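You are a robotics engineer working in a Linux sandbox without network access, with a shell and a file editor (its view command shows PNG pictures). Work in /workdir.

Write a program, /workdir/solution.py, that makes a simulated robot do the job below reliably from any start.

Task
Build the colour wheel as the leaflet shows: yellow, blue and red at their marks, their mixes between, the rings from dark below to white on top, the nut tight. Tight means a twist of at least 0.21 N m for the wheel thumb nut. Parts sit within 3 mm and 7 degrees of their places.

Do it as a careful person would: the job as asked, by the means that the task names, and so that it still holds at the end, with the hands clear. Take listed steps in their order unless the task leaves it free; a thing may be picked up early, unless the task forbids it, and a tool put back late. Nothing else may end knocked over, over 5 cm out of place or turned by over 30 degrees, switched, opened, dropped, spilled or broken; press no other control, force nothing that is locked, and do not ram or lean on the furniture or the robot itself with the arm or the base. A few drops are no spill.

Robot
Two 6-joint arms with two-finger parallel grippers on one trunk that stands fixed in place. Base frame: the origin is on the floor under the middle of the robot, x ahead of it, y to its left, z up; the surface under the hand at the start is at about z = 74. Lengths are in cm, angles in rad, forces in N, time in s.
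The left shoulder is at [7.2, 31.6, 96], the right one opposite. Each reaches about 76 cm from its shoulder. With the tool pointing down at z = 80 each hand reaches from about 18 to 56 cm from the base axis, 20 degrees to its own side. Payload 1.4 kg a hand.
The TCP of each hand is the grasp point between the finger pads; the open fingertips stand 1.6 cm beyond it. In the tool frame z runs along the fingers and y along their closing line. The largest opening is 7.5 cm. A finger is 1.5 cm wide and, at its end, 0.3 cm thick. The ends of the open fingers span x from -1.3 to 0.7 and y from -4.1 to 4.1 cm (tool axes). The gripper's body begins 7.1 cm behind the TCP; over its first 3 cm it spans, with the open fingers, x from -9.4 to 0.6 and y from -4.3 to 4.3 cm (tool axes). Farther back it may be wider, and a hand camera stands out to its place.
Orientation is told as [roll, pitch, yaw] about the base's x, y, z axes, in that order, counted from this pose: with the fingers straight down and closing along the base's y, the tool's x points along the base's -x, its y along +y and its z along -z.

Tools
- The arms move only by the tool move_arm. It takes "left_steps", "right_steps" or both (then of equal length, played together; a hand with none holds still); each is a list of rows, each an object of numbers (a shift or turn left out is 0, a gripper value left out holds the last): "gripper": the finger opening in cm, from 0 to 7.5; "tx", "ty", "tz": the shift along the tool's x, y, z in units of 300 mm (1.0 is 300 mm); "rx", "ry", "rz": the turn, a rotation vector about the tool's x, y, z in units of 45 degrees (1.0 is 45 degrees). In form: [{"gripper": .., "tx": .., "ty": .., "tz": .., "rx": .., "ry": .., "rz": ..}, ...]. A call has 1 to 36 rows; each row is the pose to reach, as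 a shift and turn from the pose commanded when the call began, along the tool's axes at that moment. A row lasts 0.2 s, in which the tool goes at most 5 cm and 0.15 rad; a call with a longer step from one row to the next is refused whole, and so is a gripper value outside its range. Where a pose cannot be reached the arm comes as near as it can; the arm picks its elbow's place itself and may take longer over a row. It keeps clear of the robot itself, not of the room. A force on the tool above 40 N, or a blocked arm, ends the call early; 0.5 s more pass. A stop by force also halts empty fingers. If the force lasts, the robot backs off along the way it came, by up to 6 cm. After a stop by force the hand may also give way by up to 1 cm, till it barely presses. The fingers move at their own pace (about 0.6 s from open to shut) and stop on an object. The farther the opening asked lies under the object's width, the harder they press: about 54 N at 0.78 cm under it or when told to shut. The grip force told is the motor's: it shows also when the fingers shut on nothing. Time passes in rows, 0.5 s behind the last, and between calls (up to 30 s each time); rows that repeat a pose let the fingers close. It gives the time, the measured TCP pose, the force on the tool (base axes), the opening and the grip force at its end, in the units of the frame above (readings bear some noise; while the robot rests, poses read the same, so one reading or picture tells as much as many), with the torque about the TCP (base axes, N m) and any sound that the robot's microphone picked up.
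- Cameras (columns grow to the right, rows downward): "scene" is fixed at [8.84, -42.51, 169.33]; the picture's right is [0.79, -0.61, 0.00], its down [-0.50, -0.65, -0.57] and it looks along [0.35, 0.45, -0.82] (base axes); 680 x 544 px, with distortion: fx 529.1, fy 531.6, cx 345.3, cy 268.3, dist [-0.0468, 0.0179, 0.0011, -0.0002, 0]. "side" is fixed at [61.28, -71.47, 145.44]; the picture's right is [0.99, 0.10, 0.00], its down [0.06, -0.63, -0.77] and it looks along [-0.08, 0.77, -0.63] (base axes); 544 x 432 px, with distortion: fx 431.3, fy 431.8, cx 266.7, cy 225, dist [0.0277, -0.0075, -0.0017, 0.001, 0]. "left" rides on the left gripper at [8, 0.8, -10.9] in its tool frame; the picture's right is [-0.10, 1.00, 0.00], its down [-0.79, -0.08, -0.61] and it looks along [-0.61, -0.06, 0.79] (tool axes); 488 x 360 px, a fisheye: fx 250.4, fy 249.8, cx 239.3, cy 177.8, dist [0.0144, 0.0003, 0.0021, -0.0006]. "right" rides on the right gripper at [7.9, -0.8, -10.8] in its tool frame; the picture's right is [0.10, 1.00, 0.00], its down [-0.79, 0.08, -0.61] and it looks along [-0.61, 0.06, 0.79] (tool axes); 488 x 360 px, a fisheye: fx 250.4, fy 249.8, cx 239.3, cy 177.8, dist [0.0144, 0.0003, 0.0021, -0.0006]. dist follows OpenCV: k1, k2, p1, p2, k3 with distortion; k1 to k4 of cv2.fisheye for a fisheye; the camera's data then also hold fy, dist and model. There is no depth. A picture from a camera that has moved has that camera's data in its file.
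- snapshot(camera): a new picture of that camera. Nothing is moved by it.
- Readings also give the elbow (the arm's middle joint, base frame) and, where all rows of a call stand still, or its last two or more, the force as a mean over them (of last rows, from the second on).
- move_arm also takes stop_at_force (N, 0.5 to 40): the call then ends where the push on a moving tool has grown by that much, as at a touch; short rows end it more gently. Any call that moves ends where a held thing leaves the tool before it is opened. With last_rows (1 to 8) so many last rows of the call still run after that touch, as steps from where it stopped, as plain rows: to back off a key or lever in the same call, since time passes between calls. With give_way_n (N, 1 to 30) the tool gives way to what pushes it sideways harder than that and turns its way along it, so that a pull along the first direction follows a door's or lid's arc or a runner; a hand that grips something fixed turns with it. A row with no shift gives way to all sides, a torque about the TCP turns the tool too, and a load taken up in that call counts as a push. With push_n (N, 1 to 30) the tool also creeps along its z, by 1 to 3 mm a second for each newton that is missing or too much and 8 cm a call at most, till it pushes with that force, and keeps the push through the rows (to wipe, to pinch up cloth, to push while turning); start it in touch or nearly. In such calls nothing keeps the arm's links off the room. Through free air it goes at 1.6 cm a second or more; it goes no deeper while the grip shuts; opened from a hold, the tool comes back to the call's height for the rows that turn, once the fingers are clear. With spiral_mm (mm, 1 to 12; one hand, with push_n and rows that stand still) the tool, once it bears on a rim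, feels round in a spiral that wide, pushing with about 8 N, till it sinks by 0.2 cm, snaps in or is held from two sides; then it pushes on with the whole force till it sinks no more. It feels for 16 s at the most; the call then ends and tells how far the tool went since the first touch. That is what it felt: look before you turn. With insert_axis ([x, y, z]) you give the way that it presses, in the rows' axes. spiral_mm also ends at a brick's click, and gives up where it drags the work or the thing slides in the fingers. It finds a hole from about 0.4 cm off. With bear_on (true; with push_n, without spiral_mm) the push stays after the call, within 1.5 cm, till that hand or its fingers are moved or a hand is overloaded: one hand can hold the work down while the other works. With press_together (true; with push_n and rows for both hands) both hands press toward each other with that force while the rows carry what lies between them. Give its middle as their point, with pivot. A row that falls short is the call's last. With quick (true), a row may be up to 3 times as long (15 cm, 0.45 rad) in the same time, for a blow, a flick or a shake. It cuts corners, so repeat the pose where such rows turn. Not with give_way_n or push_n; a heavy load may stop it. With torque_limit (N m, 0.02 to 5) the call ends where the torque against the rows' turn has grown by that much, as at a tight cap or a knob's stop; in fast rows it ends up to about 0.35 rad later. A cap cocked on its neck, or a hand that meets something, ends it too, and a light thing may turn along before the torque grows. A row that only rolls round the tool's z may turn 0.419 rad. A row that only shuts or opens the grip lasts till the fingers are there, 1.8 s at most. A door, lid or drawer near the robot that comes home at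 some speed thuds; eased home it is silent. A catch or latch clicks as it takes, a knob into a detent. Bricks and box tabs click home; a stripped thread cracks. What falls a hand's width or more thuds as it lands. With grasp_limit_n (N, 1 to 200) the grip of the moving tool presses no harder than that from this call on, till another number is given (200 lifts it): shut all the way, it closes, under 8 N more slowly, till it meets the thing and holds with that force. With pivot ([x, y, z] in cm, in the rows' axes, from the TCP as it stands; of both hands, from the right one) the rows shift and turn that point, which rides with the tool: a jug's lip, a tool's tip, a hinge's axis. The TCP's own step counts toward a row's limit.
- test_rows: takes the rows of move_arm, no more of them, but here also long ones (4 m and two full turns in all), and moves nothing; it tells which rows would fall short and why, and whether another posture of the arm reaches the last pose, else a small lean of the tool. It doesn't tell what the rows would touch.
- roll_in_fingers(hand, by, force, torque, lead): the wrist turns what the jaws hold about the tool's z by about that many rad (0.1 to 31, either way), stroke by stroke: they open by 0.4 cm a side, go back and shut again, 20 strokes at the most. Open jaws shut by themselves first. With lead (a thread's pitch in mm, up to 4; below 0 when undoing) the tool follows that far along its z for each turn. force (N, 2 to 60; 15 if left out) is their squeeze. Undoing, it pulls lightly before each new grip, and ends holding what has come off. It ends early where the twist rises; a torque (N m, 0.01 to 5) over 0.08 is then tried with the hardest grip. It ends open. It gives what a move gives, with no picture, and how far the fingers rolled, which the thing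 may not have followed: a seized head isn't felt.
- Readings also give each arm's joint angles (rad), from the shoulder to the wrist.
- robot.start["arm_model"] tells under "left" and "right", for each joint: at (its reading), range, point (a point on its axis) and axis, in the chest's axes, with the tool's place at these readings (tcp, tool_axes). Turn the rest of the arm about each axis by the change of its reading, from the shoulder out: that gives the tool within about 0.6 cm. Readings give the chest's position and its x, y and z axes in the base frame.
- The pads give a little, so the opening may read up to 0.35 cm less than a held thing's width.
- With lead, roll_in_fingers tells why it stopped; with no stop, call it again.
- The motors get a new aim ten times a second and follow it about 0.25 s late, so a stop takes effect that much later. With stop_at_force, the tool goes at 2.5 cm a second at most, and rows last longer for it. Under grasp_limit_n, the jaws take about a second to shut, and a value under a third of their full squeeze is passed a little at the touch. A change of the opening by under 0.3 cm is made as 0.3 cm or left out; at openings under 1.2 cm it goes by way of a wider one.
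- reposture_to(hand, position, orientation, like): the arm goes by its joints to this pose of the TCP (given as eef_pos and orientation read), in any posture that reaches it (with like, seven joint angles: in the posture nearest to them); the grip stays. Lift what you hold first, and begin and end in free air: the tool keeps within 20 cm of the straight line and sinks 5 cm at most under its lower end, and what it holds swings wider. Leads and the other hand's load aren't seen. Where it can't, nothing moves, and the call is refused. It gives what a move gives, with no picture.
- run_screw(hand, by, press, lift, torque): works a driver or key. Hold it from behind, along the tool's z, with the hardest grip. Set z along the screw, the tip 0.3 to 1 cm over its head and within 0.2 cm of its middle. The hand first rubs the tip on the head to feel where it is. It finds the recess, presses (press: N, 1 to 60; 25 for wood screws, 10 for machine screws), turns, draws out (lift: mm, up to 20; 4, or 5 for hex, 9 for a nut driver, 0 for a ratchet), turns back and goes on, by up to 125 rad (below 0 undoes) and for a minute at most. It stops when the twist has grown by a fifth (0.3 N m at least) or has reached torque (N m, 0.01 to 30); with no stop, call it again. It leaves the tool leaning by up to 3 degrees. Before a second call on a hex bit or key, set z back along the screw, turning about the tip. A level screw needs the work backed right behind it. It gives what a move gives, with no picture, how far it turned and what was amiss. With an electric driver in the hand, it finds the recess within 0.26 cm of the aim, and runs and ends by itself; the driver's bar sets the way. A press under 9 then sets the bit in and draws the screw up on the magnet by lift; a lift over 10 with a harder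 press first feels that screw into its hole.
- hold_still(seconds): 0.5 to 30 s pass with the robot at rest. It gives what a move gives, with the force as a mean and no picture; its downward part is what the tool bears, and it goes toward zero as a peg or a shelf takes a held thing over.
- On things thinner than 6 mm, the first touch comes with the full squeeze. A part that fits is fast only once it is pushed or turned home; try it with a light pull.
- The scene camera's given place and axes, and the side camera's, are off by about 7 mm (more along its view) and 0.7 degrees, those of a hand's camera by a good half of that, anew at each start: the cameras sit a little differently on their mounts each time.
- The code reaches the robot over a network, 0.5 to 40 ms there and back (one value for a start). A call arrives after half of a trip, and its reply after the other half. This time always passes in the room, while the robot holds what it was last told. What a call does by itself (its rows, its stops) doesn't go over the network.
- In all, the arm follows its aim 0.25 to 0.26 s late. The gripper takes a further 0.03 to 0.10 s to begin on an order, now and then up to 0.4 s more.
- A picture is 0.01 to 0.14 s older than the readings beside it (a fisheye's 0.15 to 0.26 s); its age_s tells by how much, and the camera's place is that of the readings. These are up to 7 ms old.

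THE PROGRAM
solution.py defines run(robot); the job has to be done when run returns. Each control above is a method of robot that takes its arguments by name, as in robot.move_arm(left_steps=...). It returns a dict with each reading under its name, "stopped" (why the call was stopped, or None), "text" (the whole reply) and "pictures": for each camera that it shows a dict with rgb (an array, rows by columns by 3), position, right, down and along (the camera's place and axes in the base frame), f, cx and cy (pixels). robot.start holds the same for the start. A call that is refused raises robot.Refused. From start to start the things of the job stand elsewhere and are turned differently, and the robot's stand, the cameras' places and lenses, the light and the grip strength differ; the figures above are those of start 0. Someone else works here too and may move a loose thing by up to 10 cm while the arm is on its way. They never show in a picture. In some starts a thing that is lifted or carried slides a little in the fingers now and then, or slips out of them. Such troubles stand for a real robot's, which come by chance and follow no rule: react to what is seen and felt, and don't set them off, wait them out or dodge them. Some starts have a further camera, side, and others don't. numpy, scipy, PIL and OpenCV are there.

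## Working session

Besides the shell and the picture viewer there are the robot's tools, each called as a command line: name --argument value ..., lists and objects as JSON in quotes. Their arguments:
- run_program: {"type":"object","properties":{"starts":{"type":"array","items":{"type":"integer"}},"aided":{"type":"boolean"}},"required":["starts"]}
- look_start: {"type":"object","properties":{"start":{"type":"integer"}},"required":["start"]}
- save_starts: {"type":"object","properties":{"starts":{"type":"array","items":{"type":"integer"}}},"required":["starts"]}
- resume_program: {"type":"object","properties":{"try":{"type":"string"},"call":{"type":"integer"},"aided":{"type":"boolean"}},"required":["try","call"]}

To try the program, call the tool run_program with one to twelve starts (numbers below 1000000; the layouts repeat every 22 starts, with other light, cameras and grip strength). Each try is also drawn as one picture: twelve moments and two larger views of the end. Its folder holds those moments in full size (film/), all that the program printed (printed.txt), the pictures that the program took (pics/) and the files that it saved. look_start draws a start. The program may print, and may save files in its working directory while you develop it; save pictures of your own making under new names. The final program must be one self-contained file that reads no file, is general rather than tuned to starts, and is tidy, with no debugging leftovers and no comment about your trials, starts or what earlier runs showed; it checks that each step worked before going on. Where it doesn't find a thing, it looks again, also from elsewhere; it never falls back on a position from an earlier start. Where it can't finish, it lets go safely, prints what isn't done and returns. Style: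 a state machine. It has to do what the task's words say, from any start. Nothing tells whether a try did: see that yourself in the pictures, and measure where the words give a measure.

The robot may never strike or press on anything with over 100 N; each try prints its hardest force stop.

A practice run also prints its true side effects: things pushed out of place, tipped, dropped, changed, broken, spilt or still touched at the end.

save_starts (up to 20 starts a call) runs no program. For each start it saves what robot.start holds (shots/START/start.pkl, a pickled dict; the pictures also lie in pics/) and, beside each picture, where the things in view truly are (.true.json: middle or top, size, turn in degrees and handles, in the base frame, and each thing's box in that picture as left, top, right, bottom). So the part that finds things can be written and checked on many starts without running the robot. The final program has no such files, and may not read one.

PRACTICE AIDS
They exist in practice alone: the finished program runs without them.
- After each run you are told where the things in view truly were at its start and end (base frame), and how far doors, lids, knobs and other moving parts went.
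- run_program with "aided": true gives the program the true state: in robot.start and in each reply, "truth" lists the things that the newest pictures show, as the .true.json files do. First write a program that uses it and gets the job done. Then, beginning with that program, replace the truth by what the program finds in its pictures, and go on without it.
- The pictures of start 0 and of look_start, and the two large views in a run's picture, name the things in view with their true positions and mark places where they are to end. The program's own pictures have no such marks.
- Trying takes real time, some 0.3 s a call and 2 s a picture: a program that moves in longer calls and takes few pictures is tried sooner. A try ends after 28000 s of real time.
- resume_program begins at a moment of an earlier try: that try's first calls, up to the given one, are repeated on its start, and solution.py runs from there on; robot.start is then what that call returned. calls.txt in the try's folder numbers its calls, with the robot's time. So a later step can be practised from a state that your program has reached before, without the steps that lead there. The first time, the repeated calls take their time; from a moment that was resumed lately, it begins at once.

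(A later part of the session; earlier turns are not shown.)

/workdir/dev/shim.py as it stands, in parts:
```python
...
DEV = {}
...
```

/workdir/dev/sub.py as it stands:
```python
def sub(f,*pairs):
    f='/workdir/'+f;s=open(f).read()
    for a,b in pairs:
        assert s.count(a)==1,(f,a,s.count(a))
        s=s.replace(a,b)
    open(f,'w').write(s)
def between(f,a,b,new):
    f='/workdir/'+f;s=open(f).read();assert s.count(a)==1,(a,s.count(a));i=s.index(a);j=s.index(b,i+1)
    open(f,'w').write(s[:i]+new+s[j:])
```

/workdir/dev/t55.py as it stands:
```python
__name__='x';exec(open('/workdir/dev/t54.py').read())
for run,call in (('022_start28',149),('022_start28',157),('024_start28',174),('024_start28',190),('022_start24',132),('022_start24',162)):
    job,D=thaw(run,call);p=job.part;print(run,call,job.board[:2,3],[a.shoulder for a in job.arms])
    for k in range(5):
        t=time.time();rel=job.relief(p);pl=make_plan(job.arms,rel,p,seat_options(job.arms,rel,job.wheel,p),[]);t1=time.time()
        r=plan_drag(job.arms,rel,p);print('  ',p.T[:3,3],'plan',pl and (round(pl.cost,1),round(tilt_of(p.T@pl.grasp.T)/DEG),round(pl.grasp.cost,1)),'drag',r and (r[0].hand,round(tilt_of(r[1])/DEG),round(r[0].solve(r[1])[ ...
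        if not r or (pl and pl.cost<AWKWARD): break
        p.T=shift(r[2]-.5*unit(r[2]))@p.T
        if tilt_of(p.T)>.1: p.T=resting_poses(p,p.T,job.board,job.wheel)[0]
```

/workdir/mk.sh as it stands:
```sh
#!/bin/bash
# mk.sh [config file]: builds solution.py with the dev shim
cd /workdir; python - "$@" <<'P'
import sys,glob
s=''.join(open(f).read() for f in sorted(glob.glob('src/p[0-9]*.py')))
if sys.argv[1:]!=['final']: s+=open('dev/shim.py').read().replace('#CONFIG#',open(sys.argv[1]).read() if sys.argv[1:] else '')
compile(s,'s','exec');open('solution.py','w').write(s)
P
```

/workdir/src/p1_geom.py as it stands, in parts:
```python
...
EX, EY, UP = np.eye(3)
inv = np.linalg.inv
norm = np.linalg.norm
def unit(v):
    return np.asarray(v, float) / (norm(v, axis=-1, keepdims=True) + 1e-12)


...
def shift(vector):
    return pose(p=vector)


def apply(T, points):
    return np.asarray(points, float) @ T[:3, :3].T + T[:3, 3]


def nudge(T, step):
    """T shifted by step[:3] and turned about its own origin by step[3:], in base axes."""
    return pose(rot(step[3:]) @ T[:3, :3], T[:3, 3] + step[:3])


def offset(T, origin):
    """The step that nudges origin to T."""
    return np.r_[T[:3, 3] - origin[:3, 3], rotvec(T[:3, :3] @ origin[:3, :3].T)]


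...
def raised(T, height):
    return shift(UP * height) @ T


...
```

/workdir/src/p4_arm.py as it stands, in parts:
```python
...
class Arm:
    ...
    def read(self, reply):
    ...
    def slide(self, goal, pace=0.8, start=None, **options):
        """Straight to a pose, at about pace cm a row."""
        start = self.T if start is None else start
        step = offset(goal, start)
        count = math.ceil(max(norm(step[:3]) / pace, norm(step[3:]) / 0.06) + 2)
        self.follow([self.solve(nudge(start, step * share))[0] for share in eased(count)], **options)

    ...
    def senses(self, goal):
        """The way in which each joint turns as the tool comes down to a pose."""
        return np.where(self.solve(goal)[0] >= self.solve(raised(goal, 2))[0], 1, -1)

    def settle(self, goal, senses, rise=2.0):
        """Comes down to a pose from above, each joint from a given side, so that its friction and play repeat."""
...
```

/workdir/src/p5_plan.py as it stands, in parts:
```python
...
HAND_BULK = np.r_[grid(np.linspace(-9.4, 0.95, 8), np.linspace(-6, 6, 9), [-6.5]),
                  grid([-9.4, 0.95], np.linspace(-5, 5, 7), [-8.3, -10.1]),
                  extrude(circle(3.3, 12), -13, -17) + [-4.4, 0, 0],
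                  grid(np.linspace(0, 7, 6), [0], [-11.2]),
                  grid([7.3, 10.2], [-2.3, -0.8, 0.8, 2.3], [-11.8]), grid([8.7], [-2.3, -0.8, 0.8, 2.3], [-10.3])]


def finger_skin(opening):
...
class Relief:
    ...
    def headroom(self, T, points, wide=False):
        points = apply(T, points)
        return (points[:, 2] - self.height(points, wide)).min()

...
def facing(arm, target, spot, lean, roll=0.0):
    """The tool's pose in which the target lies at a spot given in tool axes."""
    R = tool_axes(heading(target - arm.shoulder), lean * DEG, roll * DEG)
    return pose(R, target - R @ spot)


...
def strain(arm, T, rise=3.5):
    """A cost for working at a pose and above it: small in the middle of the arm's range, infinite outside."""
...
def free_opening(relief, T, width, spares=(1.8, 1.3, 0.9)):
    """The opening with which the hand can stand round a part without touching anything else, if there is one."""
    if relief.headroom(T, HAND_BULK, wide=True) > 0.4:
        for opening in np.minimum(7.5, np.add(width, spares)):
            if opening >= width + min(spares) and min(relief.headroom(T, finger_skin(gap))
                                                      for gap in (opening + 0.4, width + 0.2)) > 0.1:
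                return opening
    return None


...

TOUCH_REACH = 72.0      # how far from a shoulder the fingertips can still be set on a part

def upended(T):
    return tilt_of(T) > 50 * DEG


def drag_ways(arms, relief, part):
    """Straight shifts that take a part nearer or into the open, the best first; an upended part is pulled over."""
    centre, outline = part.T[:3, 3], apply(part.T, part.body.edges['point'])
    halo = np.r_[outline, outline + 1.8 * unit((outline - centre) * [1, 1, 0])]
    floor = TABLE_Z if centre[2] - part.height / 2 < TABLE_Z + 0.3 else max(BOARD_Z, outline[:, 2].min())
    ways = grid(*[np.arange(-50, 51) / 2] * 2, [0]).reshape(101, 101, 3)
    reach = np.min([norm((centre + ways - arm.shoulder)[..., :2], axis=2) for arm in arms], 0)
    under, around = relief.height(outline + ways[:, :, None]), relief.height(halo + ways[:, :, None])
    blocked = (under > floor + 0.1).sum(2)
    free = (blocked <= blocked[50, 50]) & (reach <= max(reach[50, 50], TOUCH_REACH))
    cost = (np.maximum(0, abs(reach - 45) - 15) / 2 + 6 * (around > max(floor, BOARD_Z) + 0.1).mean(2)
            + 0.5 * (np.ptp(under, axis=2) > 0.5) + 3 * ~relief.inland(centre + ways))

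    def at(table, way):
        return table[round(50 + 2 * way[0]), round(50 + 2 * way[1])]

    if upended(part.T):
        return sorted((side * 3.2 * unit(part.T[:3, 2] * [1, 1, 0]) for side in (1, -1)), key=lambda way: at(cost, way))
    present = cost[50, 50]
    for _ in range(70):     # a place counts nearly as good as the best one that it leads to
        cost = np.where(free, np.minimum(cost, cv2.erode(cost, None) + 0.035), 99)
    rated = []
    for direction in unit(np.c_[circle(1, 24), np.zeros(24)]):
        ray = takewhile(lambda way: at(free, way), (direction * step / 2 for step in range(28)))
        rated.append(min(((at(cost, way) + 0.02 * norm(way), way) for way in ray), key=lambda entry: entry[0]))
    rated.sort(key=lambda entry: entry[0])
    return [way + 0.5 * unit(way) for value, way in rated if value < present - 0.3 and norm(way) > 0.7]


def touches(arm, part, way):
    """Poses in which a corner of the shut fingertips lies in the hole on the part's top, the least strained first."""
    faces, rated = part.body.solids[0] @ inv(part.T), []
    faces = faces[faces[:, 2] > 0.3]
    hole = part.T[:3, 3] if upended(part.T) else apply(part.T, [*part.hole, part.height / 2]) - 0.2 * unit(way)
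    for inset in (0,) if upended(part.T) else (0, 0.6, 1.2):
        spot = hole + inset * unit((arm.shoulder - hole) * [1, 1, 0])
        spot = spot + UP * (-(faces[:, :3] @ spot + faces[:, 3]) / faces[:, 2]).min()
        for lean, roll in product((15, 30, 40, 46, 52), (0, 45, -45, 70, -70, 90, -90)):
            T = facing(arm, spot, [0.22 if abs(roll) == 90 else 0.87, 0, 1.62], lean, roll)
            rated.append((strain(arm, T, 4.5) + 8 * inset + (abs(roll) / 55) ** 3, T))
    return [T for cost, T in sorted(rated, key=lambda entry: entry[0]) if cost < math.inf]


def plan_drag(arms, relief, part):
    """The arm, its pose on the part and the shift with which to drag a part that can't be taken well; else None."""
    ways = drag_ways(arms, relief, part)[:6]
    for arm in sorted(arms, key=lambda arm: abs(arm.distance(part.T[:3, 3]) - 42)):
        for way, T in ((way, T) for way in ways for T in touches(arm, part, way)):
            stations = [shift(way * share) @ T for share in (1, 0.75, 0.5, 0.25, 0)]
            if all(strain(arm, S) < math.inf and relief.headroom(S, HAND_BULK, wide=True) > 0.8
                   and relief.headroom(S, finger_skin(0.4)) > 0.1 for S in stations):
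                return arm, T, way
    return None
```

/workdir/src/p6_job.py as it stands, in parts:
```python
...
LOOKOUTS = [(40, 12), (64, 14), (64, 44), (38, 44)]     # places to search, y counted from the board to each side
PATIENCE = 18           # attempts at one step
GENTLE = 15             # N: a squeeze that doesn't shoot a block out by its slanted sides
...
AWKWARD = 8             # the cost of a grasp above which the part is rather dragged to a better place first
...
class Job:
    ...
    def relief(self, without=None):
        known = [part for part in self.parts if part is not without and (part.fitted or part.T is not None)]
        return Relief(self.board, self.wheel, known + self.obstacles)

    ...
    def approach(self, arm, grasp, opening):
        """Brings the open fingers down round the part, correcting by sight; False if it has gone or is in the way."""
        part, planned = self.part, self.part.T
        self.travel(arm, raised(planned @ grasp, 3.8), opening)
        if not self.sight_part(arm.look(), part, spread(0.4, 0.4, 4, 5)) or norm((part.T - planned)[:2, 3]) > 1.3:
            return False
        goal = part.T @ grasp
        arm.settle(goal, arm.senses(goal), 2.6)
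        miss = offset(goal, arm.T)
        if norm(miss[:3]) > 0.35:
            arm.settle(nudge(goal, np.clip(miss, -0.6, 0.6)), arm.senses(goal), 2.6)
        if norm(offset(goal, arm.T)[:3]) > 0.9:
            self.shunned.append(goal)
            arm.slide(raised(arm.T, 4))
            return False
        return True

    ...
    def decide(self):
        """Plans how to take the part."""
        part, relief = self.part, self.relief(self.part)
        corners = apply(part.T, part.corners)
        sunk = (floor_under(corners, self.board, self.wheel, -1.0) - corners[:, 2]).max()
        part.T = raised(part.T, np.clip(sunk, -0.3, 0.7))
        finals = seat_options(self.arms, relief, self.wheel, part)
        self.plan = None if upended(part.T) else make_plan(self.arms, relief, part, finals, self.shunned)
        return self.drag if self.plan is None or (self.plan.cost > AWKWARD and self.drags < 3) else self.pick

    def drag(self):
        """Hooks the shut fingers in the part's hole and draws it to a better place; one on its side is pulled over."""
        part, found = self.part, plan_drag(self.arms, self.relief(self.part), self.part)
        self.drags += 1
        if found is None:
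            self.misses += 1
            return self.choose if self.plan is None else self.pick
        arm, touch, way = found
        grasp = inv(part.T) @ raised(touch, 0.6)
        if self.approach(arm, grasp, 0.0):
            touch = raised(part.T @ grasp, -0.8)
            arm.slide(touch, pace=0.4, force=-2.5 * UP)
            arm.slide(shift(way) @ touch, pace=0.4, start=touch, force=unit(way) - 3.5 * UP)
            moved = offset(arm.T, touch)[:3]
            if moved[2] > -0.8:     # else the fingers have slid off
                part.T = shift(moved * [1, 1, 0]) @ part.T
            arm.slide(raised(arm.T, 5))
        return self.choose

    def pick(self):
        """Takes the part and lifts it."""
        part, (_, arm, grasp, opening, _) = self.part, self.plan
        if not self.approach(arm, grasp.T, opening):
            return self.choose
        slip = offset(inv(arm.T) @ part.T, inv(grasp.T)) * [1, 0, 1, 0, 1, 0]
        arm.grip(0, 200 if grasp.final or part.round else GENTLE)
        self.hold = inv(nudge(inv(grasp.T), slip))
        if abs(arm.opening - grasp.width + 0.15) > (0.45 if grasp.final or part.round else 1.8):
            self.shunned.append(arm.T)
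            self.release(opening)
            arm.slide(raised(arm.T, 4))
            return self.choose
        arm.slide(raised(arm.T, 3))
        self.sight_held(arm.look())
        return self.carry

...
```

```bash
cd /workdir; grep -v "^S choose" runs/026_start28/log.txt | cut -c1-160 | head -190
```

```text
S decide orange c157 t0 a4 
S drag orange c157 t0 a4 
   DRAG [ 78.68 -21.04  74.9 ] tilt0 plan None ('right', 'lean52', 'roll83', 'room0.2', array([ -3.62, -13.52,   0.  ]))
  c158 r n24 at [ 77.73 -21.44  81.33] miss [-0.02 -0.08  0.13 -0.05 -0.19 -0.14] op0.00 tw0.01
   #0 orange 1.00/74 [ 0.24 -0.08 -0.12 -0.83 -0.26 -0.19] 
  c160 r n11 at [ 78.35 -21.41  77.97] miss [ 0.37  0.03  0.69 -0.07 -1.12  0.11] op0.00 tw0.04
  c161 r n12 at [ 77.96 -21.39  77.02] miss [ 0.35  0.08  0.34  0.12 -1.16  0.14] op0.00 tw0.04
  c162 r n4 at [ 78.25 -21.41  76.82] miss [ 0.27  0.03  0.34  0.29 -0.97 -0.17] F [-0.  -0.  -2.5] op0.00 tw0.01
  c164 r n37 at [ 73.99 -33.85  75.25] miss [-0.37  1.11 -1.23  0.74 -0.25  1.97] F [-0.26 -0.97 -3.5 ] op0.00 tw0.00
  c165 r n9 at [ 73.74 -33.85  79.19] miss [-0.26  0.   -1.06 -0.13  0.98  0.01] op0.00 tw0.03
S inspect orange c165 t454 a5 
  c167 r n47 at [ 69.37 -19.33  82.34] miss [-0.08 -0.19 -0.15 -0.09  0.48 -0.05] op7.45 tw0.06
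   #1 orange 0.96/84 [-0.19 -0.1   0.06 -0.13 -0.15  0.38] tilt0
S decide orange c168 t466 a5 
S drag orange c168 t466 a5 
   DRAG [ 78.73 -21.22  74.9 ] tilt0 plan None ('right', 'lean52', 'roll83', 'room0.2', array([ -3.62, -13.52,   0.  ]))
  c170 r n58 at [ 77.77 -21.58  80.81] miss [-0.03 -0.05 -0.39 -0.    0.55 -0.24] op0.00 tw0.07
   #2 orange 1.00/74 [ 0.26  0.06 -0.08 -0.8  -0.27 -0.45] 
  c172 r n11 at [ 78.22 -21.5   77.86] miss [ 0.17 -0.03  0.54  0.12 -0.64  0.1 ] op0.00 tw0.03
  c173 r n11 at [ 78.25 -21.23  77.31] miss [ 0.37  0.2   0.53 -0.   -1.45  0.2 ] op0.00 tw0.07
  c174 r n5 at [ 78.61 -21.35  76.83] miss [ 0.56  0.12  0.31  0.2  -2.1  -0.22] F [-0.  -0.  -2.5] op0.00 tw0.02
  c176 r n37 at [ 74.04 -34.01  75.27] miss [-0.38  0.98 -1.25  0.45 -0.28  1.86] F [-0.26 -0.97 -3.5 ] op0.00 tw0.03
  c177 r n9 at [ 73.71 -34.03  79.  ] miss [-0.33 -0.02 -1.26 -0.07  1.17 -0.18] op0.00 tw-0.04
S inspect orange c177 t506 a6 
  c179 r n47 at [ 69.55 -19.31  82.67] miss [ 0.03 -0.14  0.13  0.11 -0.13 -0.18] op7.49 tw0.01
   #3 orange 0.96/86 [-0.42 -0.56  0.05 -0.14 -0.11 -0.91] tilt0
S decide orange c180 t518 a6 
S drag orange c180 t518 a6 
   DRAG [ 78.57 -21.72  74.9 ] tilt0 plan None ('right', 'lean52', 'roll83', 'room0.4', array([ -3.62, -13.52,   0.  ]))
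  c182 r n58 at [ 77.6  -22.17  81.1 ] miss [-0.03 -0.13 -0.1   0.17  0.46 -0.39] op0.00 tw0.03
   #4 orange 0.99/74 [ 0.19 -0.   -0.04 -0.53 -0.38 -0.24] 
  c184 r n11 at [ 77.95 -21.91  77.93] miss [ 0.14  0.12  0.57  0.01 -0.68  0.16] op0.00 tw0.04
  c185 r n11 at [ 78.05 -22.1   77.52] miss [ 0.37  0.05  0.74  0.04 -0.87  0.03] op0.00 tw0.06
  c186 r n5 at [ 78.78 -22.16  76.78] miss [ 0.96 -0.12  0.22  0.71 -4.08 -0.72] F [-0.  -0.  -2.5] op0.00 tw0.03
  c188 r n37 at [ 73.86 -34.38  75.27] miss [-0.33  1.18 -1.29  0.81 -0.24  2.28] F [-0.26 -0.97 -3.5 ] op0.00 tw0.01
  c189 r n9 at [ 73.56 -34.38  79.06] miss [-0.29 -0.01 -1.21 -0.18  1.15  0.01] op0.00 tw-0.04
S inspect orange c189 t558 a7 
  c191 r n47 at [ 69.34 -19.82  82.63] miss [ 0.03 -0.16  0.06  0.25 -0.02 -0.3 ] op7.49 tw0.06
   #5 orange 0.94/84 [-0.56 -0.85  0.02 -0.17 -0.06  1.94] tilt0
S decide orange c192 t570 a7 
S drag orange c192 t570 a7 
   DRAG [ 78.19 -22.58  74.9 ] tilt0 plan None ('right', 'lean52', 'roll-91', 'room1.1', array([ -0., -11.,   0.]))
  c194 r n31 at [ 76.92 -22.36  80.67] miss [-0.24  0.07 -0.53 -0.03  0.46 -0.01] op0.00 tw0.02
   #6 orange 0.90/68 [ 0.01  0.21 -0.09  0.29 -0.73  0.48] 
  c196 r n11 at [ 77.36 -22.25  77.87] miss [ 0.19 -0.03  0.57  0.06 -0.58  0.04] op0.00 tw0.05
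  c197 r n11 at [ 77.12 -22.23  77.12] miss [ 0.14 -0.03  0.38  0.14 -0.48  0.02] op0.00 tw0.05
  c198 r n4 at [ 77.51 -21.91  76.91] miss [ 0.34  0.31  0.41  0.5  -1.29  0.05] F [-0.  -0.  -2.5] op0.00 tw0.03
  c200 r n30 at [ 77.66 -33.28  76.89] miss [ 0.49 -0.05  0.39 -0.14 -2.32  0.21] F [-0.  -1.  -3.5] op0.00 tw-0.05
  c201 r n9 at [ 77.38 -33.33  80.66] miss [-0.28 -0.05 -1.23 -0.04  0.95 -0.02] op0.00 tw-0.02
S inspect orange c201 t603 a8 
  c202 r n15 at [ 69.61 -29.86  82.17] miss [-0.08  0.01 -0.35  0.22  0.13 -0.21] op7.49 tw0.01
   #7 orange 0.99/86 [-0.18  2.09  0.15 -0.24 -0.33 -6.68] tilt0
S decide orange c203 t608 a8 
S drag orange c203 t608 a8 
   DRAG [ 78.51 -31.34  74.9 ] tilt0 plan None ('right', 'lean52', 'roll-91', 'room0.9', array([-3.89, -3.89,  0.  ]))
  c204 r n17 at [ 77.6  -31.06  81.19] miss [-0.02  0.05 -0.01 -0.3   0.22 -0.04] op0.00 tw0.04
   #8 orange 0.87/66 [ 0.11 -0.06 -0.    0.01 -1.87 -0.56] 
  c206 r n11 at [ 77.92 -31.1   77.89] miss [ 0.19  0.06  0.5   0.08 -0.49  0.28] op0.00 tw0.04
  c207 r n11 at [ 77.73 -31.32  77.4 ] miss [ 0.19 -0.1   0.5   0.05 -0.52 -0.28] op0.00 tw0.04
  c208 r n5 at [ 78.16 -30.85  76.99] miss [ 0.43  0.32  0.39  0.67 -1.26  0.18] F [-0.  -0.  -2.5] op0.00 tw-0.04
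  c209 r n16 at [ 74.52 -34.94  77.04] miss [ 0.67  0.11  0.45  0.11 -2.83  0.67] F [-0.71 -0.71 -3.5 ] op0.00 tw-0.01
  c210 r n9 at [ 74.23 -35.16  80.94] miss [-0.29 -0.22 -1.11  0.02  0.87 -0.21] op0.00 tw-0.01
S inspect orange c210 t634 a9 
  c211 r n10 at [ 67.03 -32.11  90.54] miss [ 0.04 -0.07 -0.5  -0.16  0.27  0.08] op7.49 tw0.04
   #9 orange 0.94/81 [ 0.05  0.37  0.11 -0.08 -0.29 -6.64] tilt0
S decide orange c212 t637 a9 
S pick orange c212 t637 a9 right cost17.8 lean50 finalFalse op7.5 directFalse at[ 75.45 -34.81  74.9 ] tilt0
  c213 r n22 at [ 74.7  -34.2   80.32] miss [ 0.21 -0.16  0.41 -0.1  -0.35 -0.2 ] op7.49 tw0.05
   #10 orange 0.83/74 [ 0.03 -0.07  0.11 -0.58 -0.66 -0.24] 
  c215 r n11 at [ 74.92 -34.07  77.  ] miss [ 0.39  0.04  0.78  0.07 -0.8   0.01] op7.49 tw0.07
  c216 r n11 at [ 74.63 -34.16  76.64] miss [ 0.49 -0.02  1.02 -0.05 -1.04  0.14] op7.49 tw0.05
  c217 grip (0, 15) op4.49 12.4
  c218 r n6 at [ 74.91 -34.22  79.14] miss [-0.25 -0.   -0.71 -0.03  1.11 -0.1 ] op4.49 tw0.03
   #11 orange 0.31/13 [ 0.13 -0.03  0.08  0.28  3.16 -0.23] 
   #12 orange 0.61/20 [ 1.11  0.06 -1.11  0.59 10.28 -3.99] 
S carry orange c219 t660 a9 
S set_down orange c219 t660 a9 
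  REPLY move_arm stopped in row 33 (right hand): the held thing left the tool; the commanded pose is now the measured one []
  c220 r n32 at [ 31.61 -12.36  83.5 ] miss [-0.11  0.03  3.15  0.04  0.35 -0.51] op1.56 tw-0.02
S recover orange c220 t668 a10 
  c222 r n1 at [ 31.61 -12.36  83.5 ] miss [0. 0. 0. 0. 0. 0.] op0.00 tw0.01
  c223 grip (1.5,) op1.48 0.1
  c224 r n7 at [ 31.65 -12.24  87.55] miss [ 0.1   0.07  0.05  0.24 -0.26 -0.03] op1.48 tw-0.03
S survey orange c224 t675 a11 
  RESYNC right
  c226 r n26 at [ 22.81 -50.95 100.22] miss [-0.19  0.05  0.22 -0.3   0.02  0.03] op7.49 tw-0.05
   found {'orange': [17.0, -58.0], 'violet': [73.0, 44.0], 'green': [44.0, 28.0], 'teal': [54.0, -11.0], 'lime': [46.0, -30.0], 'amber': [39.0, 43.0], 'vermilio
S inspect orange c227 t683 a12 
  c228 r n26 at [ 12.68 -53.33  94.14] miss [-0.08 -0.14  0.47 -1.47  0.17 -0.05] op7.49 tw-0.01
   #13 orange 0.00/0 [   0.08   -0.09   -1.38 -100.27   -9.31  -85.09] tilt0
   #14 orange 0.00/0 [ -0.13  -0.07  -1.38  89.66 -74.09 117.66] tilt0
   #15 orange 0.00/0 [   0.      0.     -0.   -156.77   88.31   -4.92] 
   #16 orange 0.02/0 [  -0.02    0.05   -0.02   73.34 -126.65   54.47] tilt45
S survey orange c229 t702 a13 
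  c230 r n26 at [ 23.07 -50.99  99.7 ] miss [ 0.07  0.01 -0.3   0.59  0.54  0.21] op7.49 tw-0.01
  c232 l n17 at [31.35 22.27 98.04] miss [-0.01 -0.27  0.07 -1.01 -0.6  -0.85] op7.49 tw0.05
   found {'orange': [32.0, -21.0], 'violet': [72.0, 44.0], 'green': [44.0, 28.0], 'indigo': [43.0, -37.0], 'teal': [54.0, -11.0], 'lime': [45.0, -29.0], 'amber'
S inspect orange c233 t717 a14 
  c234 l n14 at [28.03 44.1  99.79] miss [ 0.03  0.1  -0.21  0.08  0.33 -0.19] op7.49 tw-0.02
  c235 r n17 at [ 34.09 -20.59  92.39] miss [-0.07  0.05 -0.4   0.44  0.48 -0.43] op7.49 tw0.02
   #17 orange 0.25/15 [  -0.72   -0.06   -0.89 -110.09  -21.32 -105.59] tilt0
   #18 orange 0.26/18 [  1.24  -0.24  -0.89 -68.7  -67.16 -58.67] tilt0
   #19 orange 0.76/57 [-0.09  0.35  0.16 -1.65 -0.11  0.72] 
S decide orange c236 t738 a14 
S drag orange c236 t738 a14 
   DRAG [ 31.8  -20.97  76.14] tilt90 plan None ('right', 'lean15', 'roll-4', 'room2.7', array([ 3.18, -0.39, -0.  ]))
  c237 r n10 at [ 32.32 -20.8   84.83] miss [ 0.12  0.04  0.04  0.04 -0.19 -0.65] op0.00 tw0.01
   #20 orange 0.91/72 [ 0.04  0.1  -0.08  0.35  0.29  0.19] 
  c239 r n11 at [ 32.15 -20.86  80.75] miss [-0.12 -0.09 -0.16  0.17  0.02 -0.26] op0.00 tw0.01
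  c240 r n4 at [ 32.37 -20.67  80.33] miss [ 0.11  0.1   0.23  0.32 -0.24 -0.27] F [-0.  -0.  -2.5] op0.00 tw0.02
  c241 r n10 at [ 35.17 -21.35  79.61] miss [-0.27 -0.19 -0.49 -0.41  0.63  0.11] F [ 0.99 -0.12 -3.5 ] op0.00 tw-0.05
  c242 r n9 at [ 35.25 -21.42  84.62] miss [ 0.08 -0.07  0.01  0.05 -0.29 -0.09] op0.00 tw-0.03
S inspect orange c242 t755 a15 
  c243 r n21 at [ 30.1  -19.55  87.63] miss [ 0.1   0.07  0.3   0.43 -0.7   0.1 ] op7.49 tw-0.03
   #21 orange 0.22/17 [ -1.43   0.    -1.15 -69.26 -67.09 -60.49] tilt0
   #22 orange 0.22/16 [ -1.72  -0.58  -1.12 124.75 -18.44 125.15] tilt0
   #23 orange 0.88/45 [-2.89  0.54  0.16  0.55 -0.62 -0.88] 
S decide orange c244 t761 a15 
S drag orange c244 t761 a15 
   DRAG [ 31.85 -20.9   76.14] tilt90 plan None ('right', 'lean15', 'roll-4', 'room2.7', array([ 3.17, -0.43,  0.  ]))
  c245 r n21 at [ 32.12 -20.94  84.58] miss [-0.13 -0.16 -0.19  0.05  0.47 -0.1 ] op0.00 tw0.00
   #24 orange 0.91/72 [ 0.15 -0.05 -0.05 -0.19  0.45  0.04] 
  c247 r n11 at [ 32.31 -20.88  80.77] miss [-0.13 -0.07 -0.14  0.16  0.26 -0.4 ] op0.00 tw0.01
  c248 r n4 at [ 32.78 -20.51  80.25] miss [ 0.34  0.29  0.14  0.67 -1.03 -0.33] F [-0.  -0.  -2.5] op0.00 tw0.03
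  c249 r n10 at [ 35.34 -21.45  79.64] miss [-0.27 -0.22 -0.47 -0.36  0.64  0.17] F [ 0.99 -0.13 -3.5 ] op0.00 tw-0.02
  c250 r n9 at [ 35.38 -21.48  84.61] miss [ 0.04 -0.03 -0.04 -0.03  0.12 -0.16] op0.00 tw-0.04
S inspect orange c250 t781 a16 
  c251 r n21 at [ 30.3  -19.68  87.44] miss [ 0.12  0.05  0.07  0.43 -0.44  0.19] op7.49 tw0.00
   #25 orange 0.23/16 [ -1.64   0.87  -1.17 -69.14 -66.67 -59.5 ] tilt0
   #26 orange 0.23/17 [ -1.63   0.91  -1.2  -69.13 -66.73 -59.51] tilt0
   #27 orange 0.98/47 [-3.13  0.48  0.08 -0.04 -0.26 -2.69] 
S decide orange c252 t787 a16 
S drag orange c252 t787 a16 
   DRAG [ 31.77 -21.11  76.12] tilt90 plan None ('right', 'lean15', 'roll-4', 'room2.6', array([ 3.15, -0.57, -0.  ]))
  c253 r n21 at [ 32.06 -21.01  84.58] miss [-0.12 -0.02 -0.18 -0.19  0.41  0.1 ] op0.00 tw0.00
   #28 orange 0.93/74 [ 0.09  0.06 -0.09 -0.1   0.32  0.25] 
  c255 r n11 at [ 32.21 -20.89  80.69] miss [-0.08  0.03 -0.17  0.03  0.16 -0.14] op0.00 tw0.01
  c256 r n4 at [ 32.29 -20.82  80.34] miss [-0.    0.1   0.27  0.29 -0.24 -0.13] F [-0.  -0.  -2.5] op0.00 tw0.02
  c257 r n10 at [ 35.25 -21.56  79.7 ] miss [-0.19 -0.07 -0.37 -0.39  0.37  0.14] F [ 0.98 -0.18 -3.5 ] op0.00 tw-0.07
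  c258 r n9 at [ 35.27 -21.62  84.6 ] miss [ 0.02 -0.06 -0.1  -0.07 -0.08  0.2 ] op0.00 tw-0.06
S inspect orange c258 t807 a17 
  c259 r n21 at [ 30.25 -19.74  87.43] miss [ 0.15  0.08  0.12  0.45 -0.47  0.01] op7.49 tw-0.03
   #29 orange 0.24/18 [ -1.74   0.75  -1.14 -73.47 -62.57 -61.19] tilt0
   #30 orange 0.24/18 [ -1.74   0.76  -1.15 -73.47 -62.57 -61.2 ] tilt0
   #31 orange 0.97/40 [ -3.17   0.54   0.31  92.84 -20.37  -3.97] 
S decide orange c260 t813 a17 
S drag orange c260 t813 a17 
   DRAG [ 31.65 -21.16  76.76] tilt90 plan None ('right', 'lean15', 'roll-4', 'room2.5', array([ 3.1 , -0.81, -0.  ]))
  c261 r n21 at [ 32.05 -21.    85.22] miss [-0.    0.03 -0.06  0.1   0.13 -0.06] op0.00 tw0.00
   #32 orange 0.44/33 [-0.07 -0.14 -0.18  0.16 -2.37 -3.4 ] 
S inspect orange c262 t820 a18 
  c263 r n10 at [ 33.85 -20.42  93.8 ] miss [-0.07  0.04  0.05  0.61 -0.02 -0.65] op7.49 tw0.02
   #33 orange 0.24/14 [   1.41   -0.13   -1.85 -121.38   21.95 -122.44] tilt0
   #34 orange 0.24/14 [   1.41   -0.12   -1.86 -121.35   21.87 -122.4 ] tilt0
   #35 orange 0.77/53 [ -0.1   -0.07  -0.51 -92.23  23.43  -0.36] 
S decide orange c264 t823 a18 
S drag orange c264 t823 a18 
   DRAG [ 31.56 -21.23  76.14] tilt89 plan None ('right', 'lean15', 'roll-4', 'room2.4', array([ 3.1 , -0.81,  0.  ]))
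  c265 r n10 at [ 31.95 -20.89  84.68] miss [-0.01  0.22 -0.09  0.21  0.11 -0.35] op0.00 tw0.01
   #36 orange 0.96/75 [ 0.04  0.04 -0.08  0.38  1.09 -0.2 ] 
  c267 r n11 at [ 32.04 -21.09  80.85] miss [-0.05  0.01 -0.04  0.02  0.03  0.  ] op0.00 tw0.03
  c268 r n4 at [ 32.21 -20.81  80.22] miss [ 0.12  0.29  0.13  0.41 -0.56 -0.4 ] F [-0.  -0.  -2.5] op0.00 tw0.01
  c269 r n10 at [ 34.95 -22.07  79.66] miss [-0.24 -0.16 -0.42 -0.75  0.71 -0.13] F [ 0.97 -0.25 -3.5 ] op0.00 tw-0.05
  c270 r n9 at [ 34.99 -22.1   84.52] miss [ 0.04 -0.03 -0.14 -0.03  0.14 -0.14] op0.00 tw0.01
S withdraw orange c270 t841 a19 
  c271 r n17 at [ 22.86 -51.04  99.96] miss [-0.14 -0.04 -0.04  0.15  0.39  1.97] op7.45 tw0.03
END {'calls': 271, 'pics': 26, 't': 845.8, 'states': 53, 'last': 25, 'inner': 0}
```

```bash
cd /workdir; cat > /tmp/e.py <<'E'
exec(open('/workdir/dev/sub.py').read())
between('src/p5_plan.py','def touches(','    return None' if False else 'def plan_drag(','''def touches(arm, part, way):
    """Poses in which a corner of the shut fingertips lies in the part's hole, or behind the top of an upended one."""
    if upended(part.T):
        top = apply(part.T, part.corners)[:, 2].max()
        spots = [(0, np.r_[part.T[:2, 3] - 2.7 * unit(way)[:2], top - 1.0])]
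    else:
        hole = apply(part.T, [*part.hole, part.height / 2]) - 0.2 * unit(way)
        inward = unit((arm.shoulder - hole) * [1, 1, 0])
        spots = [(8 * inset, hole + inset * inward) for inset in (0, 0.4, 0.8)]
    rated = []
    for (cost, spot), lean, roll in product(spots, (5, 15, 30, 40, 46, 50, 54, 58), (0, 40, -40, 60, -60, 80, -80)):
        T = facing(arm, spot, [0.87, 0, 1.62], lean, roll)
        rated.append((cost + strain(arm, T, 4.5) + (abs(roll) / 50) ** 3 + lean / 50, T))
    return [T for cost, T in sorted(rated, key=lambda entry: entry[0]) if cost < math.inf]


''')
sub('src/p5_plan.py',
("side * 3.2 * unit","side * 5.2 * unit"),
("relief.headroom(S, HAND_BULK, wide=True) > 0.8\n","relief.headroom(S, SHUT_HAND_BULK, wide=True) > 0.7\n"),
("[-10.3])]\n","[-10.3])]\nSHUT_HAND_BULK = HAND_BULK.clip([-99, -4.4, -99], [99, 4.4, 99])\n"),
("an upended part is pulled over","an upended part is pushed over"))
between('src/p6_job.py','    def drag(self):','    def pick(self):','''    def drag(self):
        """Hooks the shut fingers in the part's hole and draws it to a better place; one on its side is pushed over."""
        part, found = self.part, plan_drag(self.arms, self.relief(self.part), self.part)
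        self.drags += 1
        if found is None:
            self.misses += 1
            return self.choose if self.plan is None else self.pick
        arm, touch, way = found
        grasp = inv(part.T) @ raised(touch, 0 if upended(part.T) else 0.6)
        if not self.approach(arm, grasp, 0.0):
            return self.choose
        if upended(part.T):
            arm.slide(shift(way) @ arm.T, pace=0.4)
            part.T = shift(way / 2) @ part.T
        else:
            touch = raised(part.T @ grasp, -0.9)
            arm.slide(touch, pace=0.4, force=-2 * UP)
            arm.slide(shift(way) @ touch, pace=0.4, start=touch, force=unit(way) - 3 * UP)
            moved = offset(arm.T, touch)[:3]
            if moved[2] > -0.7:     # else the fingers have slid off
                part.T = shift(moved * [1, 1, 0]) @ part.T
        arm.slide(raised(arm.T, 5))
        return self.choose

''')
sub('src/p6_job.py',
("        return self.drag if self.plan is None or (self.plan.cost > AWKWARD and self.drags < 3) else self.pick",
 "        return self.drag if self.plan is None or self.plan.cost > AWKWARD + 1.5 * self.drags else self.pick"),
("PATIENCE = 18 ","PATIENCE = 24 "),
('''        goal = part.T @ grasp
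        arm.settle(goal, arm.senses(goal), 2.6)
        miss = offset(goal, arm.T)
        if norm(miss[:3]) > 0.35:
            arm.settle(nudge(goal, np.clip(miss, -0.6, 0.6)), arm.senses(goal), 2.6)
''','''        goal = aimed = part.T @ grasp
        arm.settle(goal, arm.senses(goal), 2.6)
        if norm(offset(goal, arm.T)[:3]) > 0.35:
            aimed = nudge(goal, np.clip(offset(goal, arm.T), -0.6, 0.6))
            arm.settle(aimed, arm.senses(goal), 2.6)
        if 0.25 < arm.T[2, 3] - goal[2, 3] < 0.9:
            arm.slide(raised(aimed, goal[2, 3] - arm.T[2, 3]), start=aimed)
'''))
E
python /tmp/e.py; python dev/t55.py; cat > dev/c62.py <<'E'
DEV.update(resume=('022_start24',132), until='violet', max_states=60)
E
./mk.sh dev/c62.py; grep -n "^S " runs/022_start24/log.txt | grep -B3 -A3 " c132 "
```

```text
022_start28 149 [55.43  7.46] [array([ 5.37, 31.16, 95.99]), array([  6.66, -28.99,  96.05])]
   [ 72.23 -14.1   75.46] plan (np.float64(15.6), 47, np.float64(6.2)) drag ('right', 50, -4, 1.6, array([-6.72, -6.72,  0.  ])) 0.5 0.2
   [ 65.86 -20.47  76.1 ] plan (np.float64(6.2), 40, np.float64(2.0)) drag None 0.5 0.1
022_start28 157 [55.43  7.46] [array([ 5.37, 31.16, 95.99]), array([  6.66, -28.99,  96.05])]
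   [ 78.68 -21.04  74.83] plan None drag ('right', 58, -81, 1.2, array([ -3.62, -13.52,   0.  ])) 0.3 0.1
   [ 75.18 -34.08  74.83] plan (np.float64(14.3), 50, np.float64(4.1)) drag ('right', 50, -61, 2.0, array([ -6.75, -11.69,   0.  ])) 0.5 0.1
   [ 68.68 -45.34  74.83] plan (np.float64(7.5), 40, np.float64(2.0)) drag ('right', 40, -41, 1.9, array([-4.83,  1.29,  0.  ])) 0.5 0.2
024_start28 174 [55.43  7.46] [array([ 5.37, 31.16, 95.99]), array([  6.66, -28.99,  96.05])]
   [ 74.93 -28.98  74.77] plan (np.float64(16.5), 51, np.float64(7.0)) drag ('right', 50, 34, 1.7, array([-0. , -7.5,  0. ])) 0.5 0.1
   [ 74.93 -35.98  74.77] plan (np.float64(18.7), 51, np.float64(7.5)) drag ('right', 50, 34, 1.2, array([-9.9, -9.9,  0. ])) 0.4 0.1
   [ 65.38 -45.52  74.77] plan (np.float64(6.8), 40, np.float64(2.0)) drag ('right', 40, -4, 4.2, array([-1.3 ,  0.75,  0.  ])) 0.6 0.2
024_start28 190 [55.43  7.46] [array([ 5.37, 31.16, 95.99]), array([  6.66, -28.99,  96.05])]
   [ 75.23 -30.    74.99] plan (np.float64(16.1), 50, np.float64(6.7)) drag ('right', 50, -42, 1.5, array([-0. , -6.5,  0. ])) 0.5 0.2
   [ 75.23 -36.    74.99] plan (np.float64(20.4), 50, np.float64(8.2)) drag ('right', 50, -42, 1.0, array([-9.19, -9.19,  0.  ])) 0.4 0.1
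   [ 66.39 -44.84  74.99] plan (np.float64(7.7), 40, np.float64(2.0)) drag ('right', 40, -4, 3.4, array([-1.77,  1.77,  0.  ])) 0.6 0.2
022_start24 132 [55.88 -2.02] [array([ 5.66, 29.58, 95.81]), array([  4.44, -30.65,  95.87])]
   [ 72.3  -37.21  75.78] plan (np.float64(17.6), 54, np.float64(7.0)) drag ('right', 50, 32, 1.8, array([-9.,  0.,  0.])) 0.5 0.2
   [ 63.8  -37.21  76.1 ] plan (np.float64(3.2), 40, 1.6) drag None 0.1 0.1
022_start24 162 [55.88 -2.02] [array([ 5.66, 29.58, 95.81]), array([  4.44, -30.65,  95.87])]
   [ 76.67 -35.79  74.86] plan None drag ('right', 58, 51, 1.0, array([-2.12, -2.12,  0.  ])) 0.4 0.1
   [ 74.91 -37.56  74.86] plan None drag None 0.4 0.1
198:S check yellow c128 t340 a1 
201:S choose yellow c129 t340 a1 
202:S inspect orange c129 t340 a1 
207:S decide orange c132 t354 a1 
208:S pick orange c132 t354 a1 right cost17.6 lean70 finalFalse op7.5 directFalse at[ 72.3  -37.21  75.92] tilt17
219:S choose orange c140 t382 a1 
220:S inspect orange c140 t382 a2 
224:S decide orange c142 t387 a2 
```

```bash
cd /workdir; sed -i 's/^TOUCH_REACH = 72.0 /TOUCH_REACH = 73.2 /' src/p5_plan.py; python dev/t55.py | tail -5; ./mk.sh dev/c62.py
```

```text
022_start24 162 [55.88 -2.02] [array([ 5.66, 29.58, 95.81]), array([  4.44, -30.65,  95.87])]
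   [ 76.67 -35.79  74.86] plan None drag ('right', 58, 51, 1.1, array([-2.33, -8.69,  0.  ])) 0.3 0.1
   [ 74.47 -44.    74.86] plan None drag ('right', 54, 51, 1.1, array([ -6.75, -11.69,   0.  ])) 0.3 0.1
   [ 67.97 -55.26  74.86] plan (np.float64(12.4), 55, np.float64(2.2)) drag ('right', 50, 31, 2.2, array([-7.79,  4.5 ,  0.  ])) 0.5 0.2
   [ 60.61 -51.01  74.86] plan (np.float64(6.3), 40, np.float64(2.0)) drag None 0.5 0.1
```

resume_program --try "022_start24" --call 132

```text
start 24: the program ran to its end; ended at 421 s after 25 calls; force stops 0; side effects: none; picture: runs/027_start24/film.png
truly, at the start (base frame, cm): wheel base middle [54.4, -2.4, 80.8], turned -90.0 degrees; yellow colour block middle [34.9, 22.5, 74.9], turned 46.0 degrees; lime colour block middle [53.7, -47.7, 75.5], turned -22.0 degrees; green colour block middle [44.6, 17.8, 76.1], turned -56.0 degrees; teal colour block middle [45.5, -26.4, 76.1], turned -14.0 degrees; blue colour block middle [41.0, 38.4, 76.1], turned -156.0 degrees; indigo colour block middle [37.5, -37.8, 75.5], turned -121.0 degrees; violet colour block middle [69.0, 17.8, 76.1], turned 97.0 degrees; magenta colour block middle [70.7, -27.2, 76.1], turned 150.0 degrees; red colour block middle [36.2, -25.1, 74.9], turned 108.0 degrees; vermilion colour block middle [61.7, 43.4, 75.4], turned 127.0 degrees; orange colour block middle [72.3, -37.5, 76.0], turned -54.0 degrees; amber colour block middle [35.5, 29.7, 74.9], turned -1.0 degrees; black tone ring middle [62.4, -22.4, 76.0], turned -90.0 degrees; umber tone ring middle [53.3, 17.6, 76.0], turned -90.0 degrees; ochre tone ring middle [53.6, -38.6, 76.0], turned 0.0 degrees
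truly, at the end (base frame, cm): wheel base middle [43.2, -2.9, 80.8], turned -113.0 degrees; yellow colour block middle [51.9, -1.8, 77.9], turned -82.0 degrees; lime colour block middle [53.9, -48.1, 74.9], turned -10.0 degrees; green colour block middle [44.2, 17.9, 76.1], turned -56.0 degrees; teal colour block middle [45.0, -26.4, 76.1], turned -14.0 degrees; blue colour block middle [39.7, -11.1, 77.9], turned 158.0 degrees; indigo colour block middle [37.1, -37.7, 75.5], turned -119.0 degrees; violet colour block middle [68.6, 17.8, 76.1], turned 97.0 degrees; magenta colour block middle [70.2, -27.2, 76.1], turned 150.0 degrees; red colour block middle [37.8, 4.1, 77.9], turned 37.0 degrees; vermilion colour block middle [61.5, 43.5, 75.4], turned 123.0 degrees; orange colour block middle [46.4, 4.9, 77.9], turned -23.0 degrees; amber colour block middle [35.5, 29.7, 74.9], turned -1.0 degrees; black tone ring middle [61.9, -22.3, 76.0], turned -90.0 degrees; umber tone ring middle [52.9, 17.7, 76.0], turned -90.0 degrees; ochre tone ring middle [53.1, -38.5, 76.0], turned 0.0 degrees
```

```bash
cd /workdir; grep -v "^S choose" runs/027_start24/log.txt | cut -c1-160 | head -100
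```

```text
S decide orange c132 t0 a1 
S drag orange c132 t0 a1 
   DRAG [ 72.3  -37.21  75.92] tilt17 plan 17.6 ('right', 'lean50', 'roll32', 'room1.8', array([-9.,  0.,  0.]))
  c133 r n13 at [ 71.78 -37.97  83.31] miss [ 0.09 -0.09  0.52 -0.34 -0.48 -0.16] op0.00 tw-0.01
   #0 orange 0.88/77 [ 0.16 -0.01 -0.34  0.28 -0.23 -0.  ] 
  REPLY move_arm None ['the left forearm leant on something, up to 5 N']
  c135 r n11 at [ 71.93 -37.57  78.93] miss [ 0.09  0.33  0.27  0.   -0.18  0.05] op0.00 tw0.02
  REPLY move_arm None ['the left forearm leant on something, up to 5 N']
  c136 r n11 at [ 71.74 -38.22  78.43] miss [-0.    0.02  0.05 -0.02  0.2  -0.17] op0.00 tw0.08
  c137 r n4 at [ 72.26 -38.05  78.  ] miss [ 0.42 -0.14  0.24 -0.21 -1.5  -0.21] F [-0. -0. -2.] op0.00 tw0.03
  REPLY move_arm None ['the left forearm leant on something, up to 4 N']
  c138 r n25 at [ 63.84 -38.08  78.21] miss [ 1.   -0.17  0.46 -0.32 -2.77  0.17] F [-1.  0. -3.] op0.00 tw-0.06
  c139 r n9 at [ 63.59 -38.04  82.31] miss [-0.24  0.04 -0.91  0.08  1.25  0.12] op0.00 tw-0.03
S inspect orange c139 t378 a2 
  c140 r n14 at [ 61.01 -37.05  87.5 ] miss [-0.08 -0.03  0.03 -0.25  0.11 -0.28] op7.50 tw-0.02
   #1 orange 0.99/78 [  1.03   0.15   0.42  -0.37 -17.49  -0.71] tilt0
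S decide orange c141 t383 a2 
S pick orange c141 t383 a2 right cost6.4 lean45 finalTrue op6.4 directTrue at[ 65.5  -37.24  76.1 ] tilt0
  c142 r n12 at [ 65.27 -36.89  81.3 ] miss [ 0.12 -0.09  0.14  0.04 -0.31 -0.24] op6.38 tw0.02
   #2 orange 0.87/66 [ 0.02 -0.09 -0.13 -0.25 -0.61  0.03] 
  REPLY move_arm None ['the left forearm leant on something, up to 5 N']
  c144 r n11 at [ 65.27 -36.94  77.4 ] miss [ 0.1  -0.06  0.16 -0.15 -0.41 -0.1 ] op6.38 tw0.01
  REPLY move_arm None ['the left forearm leant on something, up to 4 N']
  c145 grip (0, 200) op4.51 58.3
  c146 r n6 at [ 64.85 -36.93  79.03] miss [-0.4  -0.03 -1.27 -0.08  1.31 -0.16] op4.51 tw0.01
   #3 orange 0.92/49 [-0.09  0.01 -0.01  0.18 -0.29  0.19] 
S carry orange c147 t396 a2 
S fit_block orange c147 t396 a2 
  REPLY move_arm None ['the left forearm leant on something, up to 5 N']
  c149 r n31 at [45.86  5.75 83.9 ] miss [-0.15  0.18  0.04  0.16  0.03 -0.08] op4.51 tw0.02
  REPLY move_arm None ['the left forearm leant on something, up to 4 N']
  c150 r n11 at [45.8   5.63 81.34] miss [-0.21  0.06 -0.02  0.36 -0.14 -0.09] op4.51 tw0.04
   #4 orange 0.93/50 [ 0.07 -0.01 -0.1   0.2   0.23  0.09] 
   #5 wheel 0.68/187 [-0.15 -0.08 -0.02 -0.2  -0.14  0.37] 
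   MISS [ 0.1   0.16  2.25  0.45 -0.43 -0.66]
  REPLY move_arm None ['the left forearm leant on something, up to 4 N']
  c152 r n11 at [46.05  5.49 79.87] miss [-0.06  0.07 -0.09  0.2  -0.16 -0.04] op4.51 tw0.03
   OVER [ 0.06 -0.13  0.78 -0.08  0.15  0.05]
  REPLY move_arm None ['the left forearm leant on something, up to 4 N']
  c153 r n5 at [45.99  5.47 79.15] miss [-0.07 -0.01  0.26 -0.03 -0.44 -0.05] F [-0. -0. -2.] op4.51 tw0.03
  c154 r n1 at [46.06  5.48 79.16] miss [ 0.07  0.    0.01  0.   -0.26 -0.06] op4.51 tw0.03
  REPLY move_arm None ['the left forearm leant on something, up to 5 N']
  c155 grip (5.21,) op5.21 0.0
  REPLY move_arm None ['the left forearm leant on something, up to 5 N']
  c156 r n7 at [45.59  4.99 81.  ] miss [-0.18 -0.38 -0.97 -0.71  0.69 -0.15] op5.21 tw-0.03
S check orange c156 t421 a2 
   #6 orange 0.84/63 [-0.1   0.15 -0.09  0.35 -0.37  0.72] 
   #7 wheel 0.59/191 [ 0.16  0.09 -0.07 -0.23 -0.27 -0.03] 
S inspect violet c157 t421 a1 
CUT
END {'calls': 157, 'pics': 6, 't': 421.2, 'states': 11, 'last': 5, 'inner': 0, 'ho': 152}
```

```bash
cd /workdir; grep -n "^S " runs/022_start35/log.txt | grep -B6 -A6 " c226 "; cat > dev/c63.py <<'E'
DEV.update(resume=('022_start35',226), until='teal', max_states=50)
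E
./mk.sh dev/c63.py
```

```text
292:S fit_block green c206 t537 a1 
304:S check green c215 t562 a1 
307:S choose green c216 t562 a1 
308:S inspect indigo c216 t562 a1 
313:S decide indigo c219 t574 a1 
314:S pick indigo c219 t574 a1 right cost2.6 lean25 finalTrue op4.8 directTrue at[ 50.98 -28.17  75.5 ] tilt18
322:S choose indigo c226 t590 a1 
323:S inspect indigo c226 t590 a2 
329:S choose indigo c228 t593 a2 
330:S survey indigo c228 t593 a3 
333:S choose indigo c230 t599 a3 
334:S inspect indigo c230 t599 a4 
340:S choose indigo c232 t609 a4 
341:S survey indigo c232 t609 a5 
```

resume_program --try "022_start35" --call 226

```text
start 35: the program ran to its end; ended at 697 s after 42 calls; force stops 0; side effects: none; picture: runs/028_start35/film.png
truly, at the start (base frame, cm): wheel base middle [54.0, 16.0, 80.8], turned -90.0 degrees; yellow colour block middle [43.1, 52.8, 76.1], turned -168.0 degrees; lime colour block middle [36.4, -18.9, 75.4], turned -40.0 degrees; green colour block middle [52.1, 45.4, 76.1], turned 117.0 degrees; teal colour block middle [52.9, -4.0, 76.1], turned -99.0 degrees; blue colour block middle [34.7, 41.9, 74.9], turned -124.0 degrees; indigo colour block middle [51.7, -28.7, 75.5], turned 3.0 degrees; violet colour block middle [70.1, 43.6, 76.1], turned -51.0 degrees; magenta colour block middle [69.5, -21.6, 76.1], turned -164.0 degrees; red colour block middle [44.6, -3.8, 76.1], turned -74.0 degrees; vermilion colour block middle [69.2, 59.4, 76.0], turned 26.0 degrees; orange colour block middle [59.5, -16.6, 76.1], turned -80.0 degrees; amber colour block middle [43.1, 61.0, 75.6], turned 31.0 degrees; black tone ring middle [62.0, -4.0, 76.0], turned -90.0 degrees; umber tone ring middle [53.0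, 36.0, 76.0], turned -90.0 degrees; ochre tone ring middle [53.0, -22.0, 76.0], turned -90.0 degrees
truly, at the end (base frame, cm): wheel base middle [44.2, 16.2, 80.8], turned -83.0 degrees; yellow colour block middle [53.0, 17.3, 77.9], turned -82.0 degrees; lime colour block middle [36.2, -18.9, 75.4], turned -41.0 degrees; green colour block middle [49.3, 9.5, 77.9], turned -143.0 degrees; teal colour block middle [52.5, -4.0, 76.1], turned -99.0 degrees; blue colour block middle [40.8, 8.1, 77.9], turned 158.0 degrees; indigo colour block middle [37.7, 11.3, 77.9], turned -53.0 degrees; violet colour block middle [35.8, 15.2, 77.9], turned 96.0 degrees; magenta colour block middle [69.0, -21.6, 76.1], turned -164.0 degrees; red colour block middle [38.8, 23.3, 77.9], turned 38.0 degrees; vermilion colour block middle [68.7, 59.6, 75.9], turned 21.0 degrees; orange colour block middle [47.5, 24.1, 77.9], turned -23.0 degrees; amber colour block middle [42.9, 61.1, 75.6], turned 27.0 degrees; black tone ring middle [61.5, -4.0, 76.0], turned -90.0 degrees; umber tone ring middle [52.5, 36.0, 76.0], turned -90.0 degrees; ochre tone ring middle [52.6, -22.0, 76.0], turned -90.0 degrees
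```

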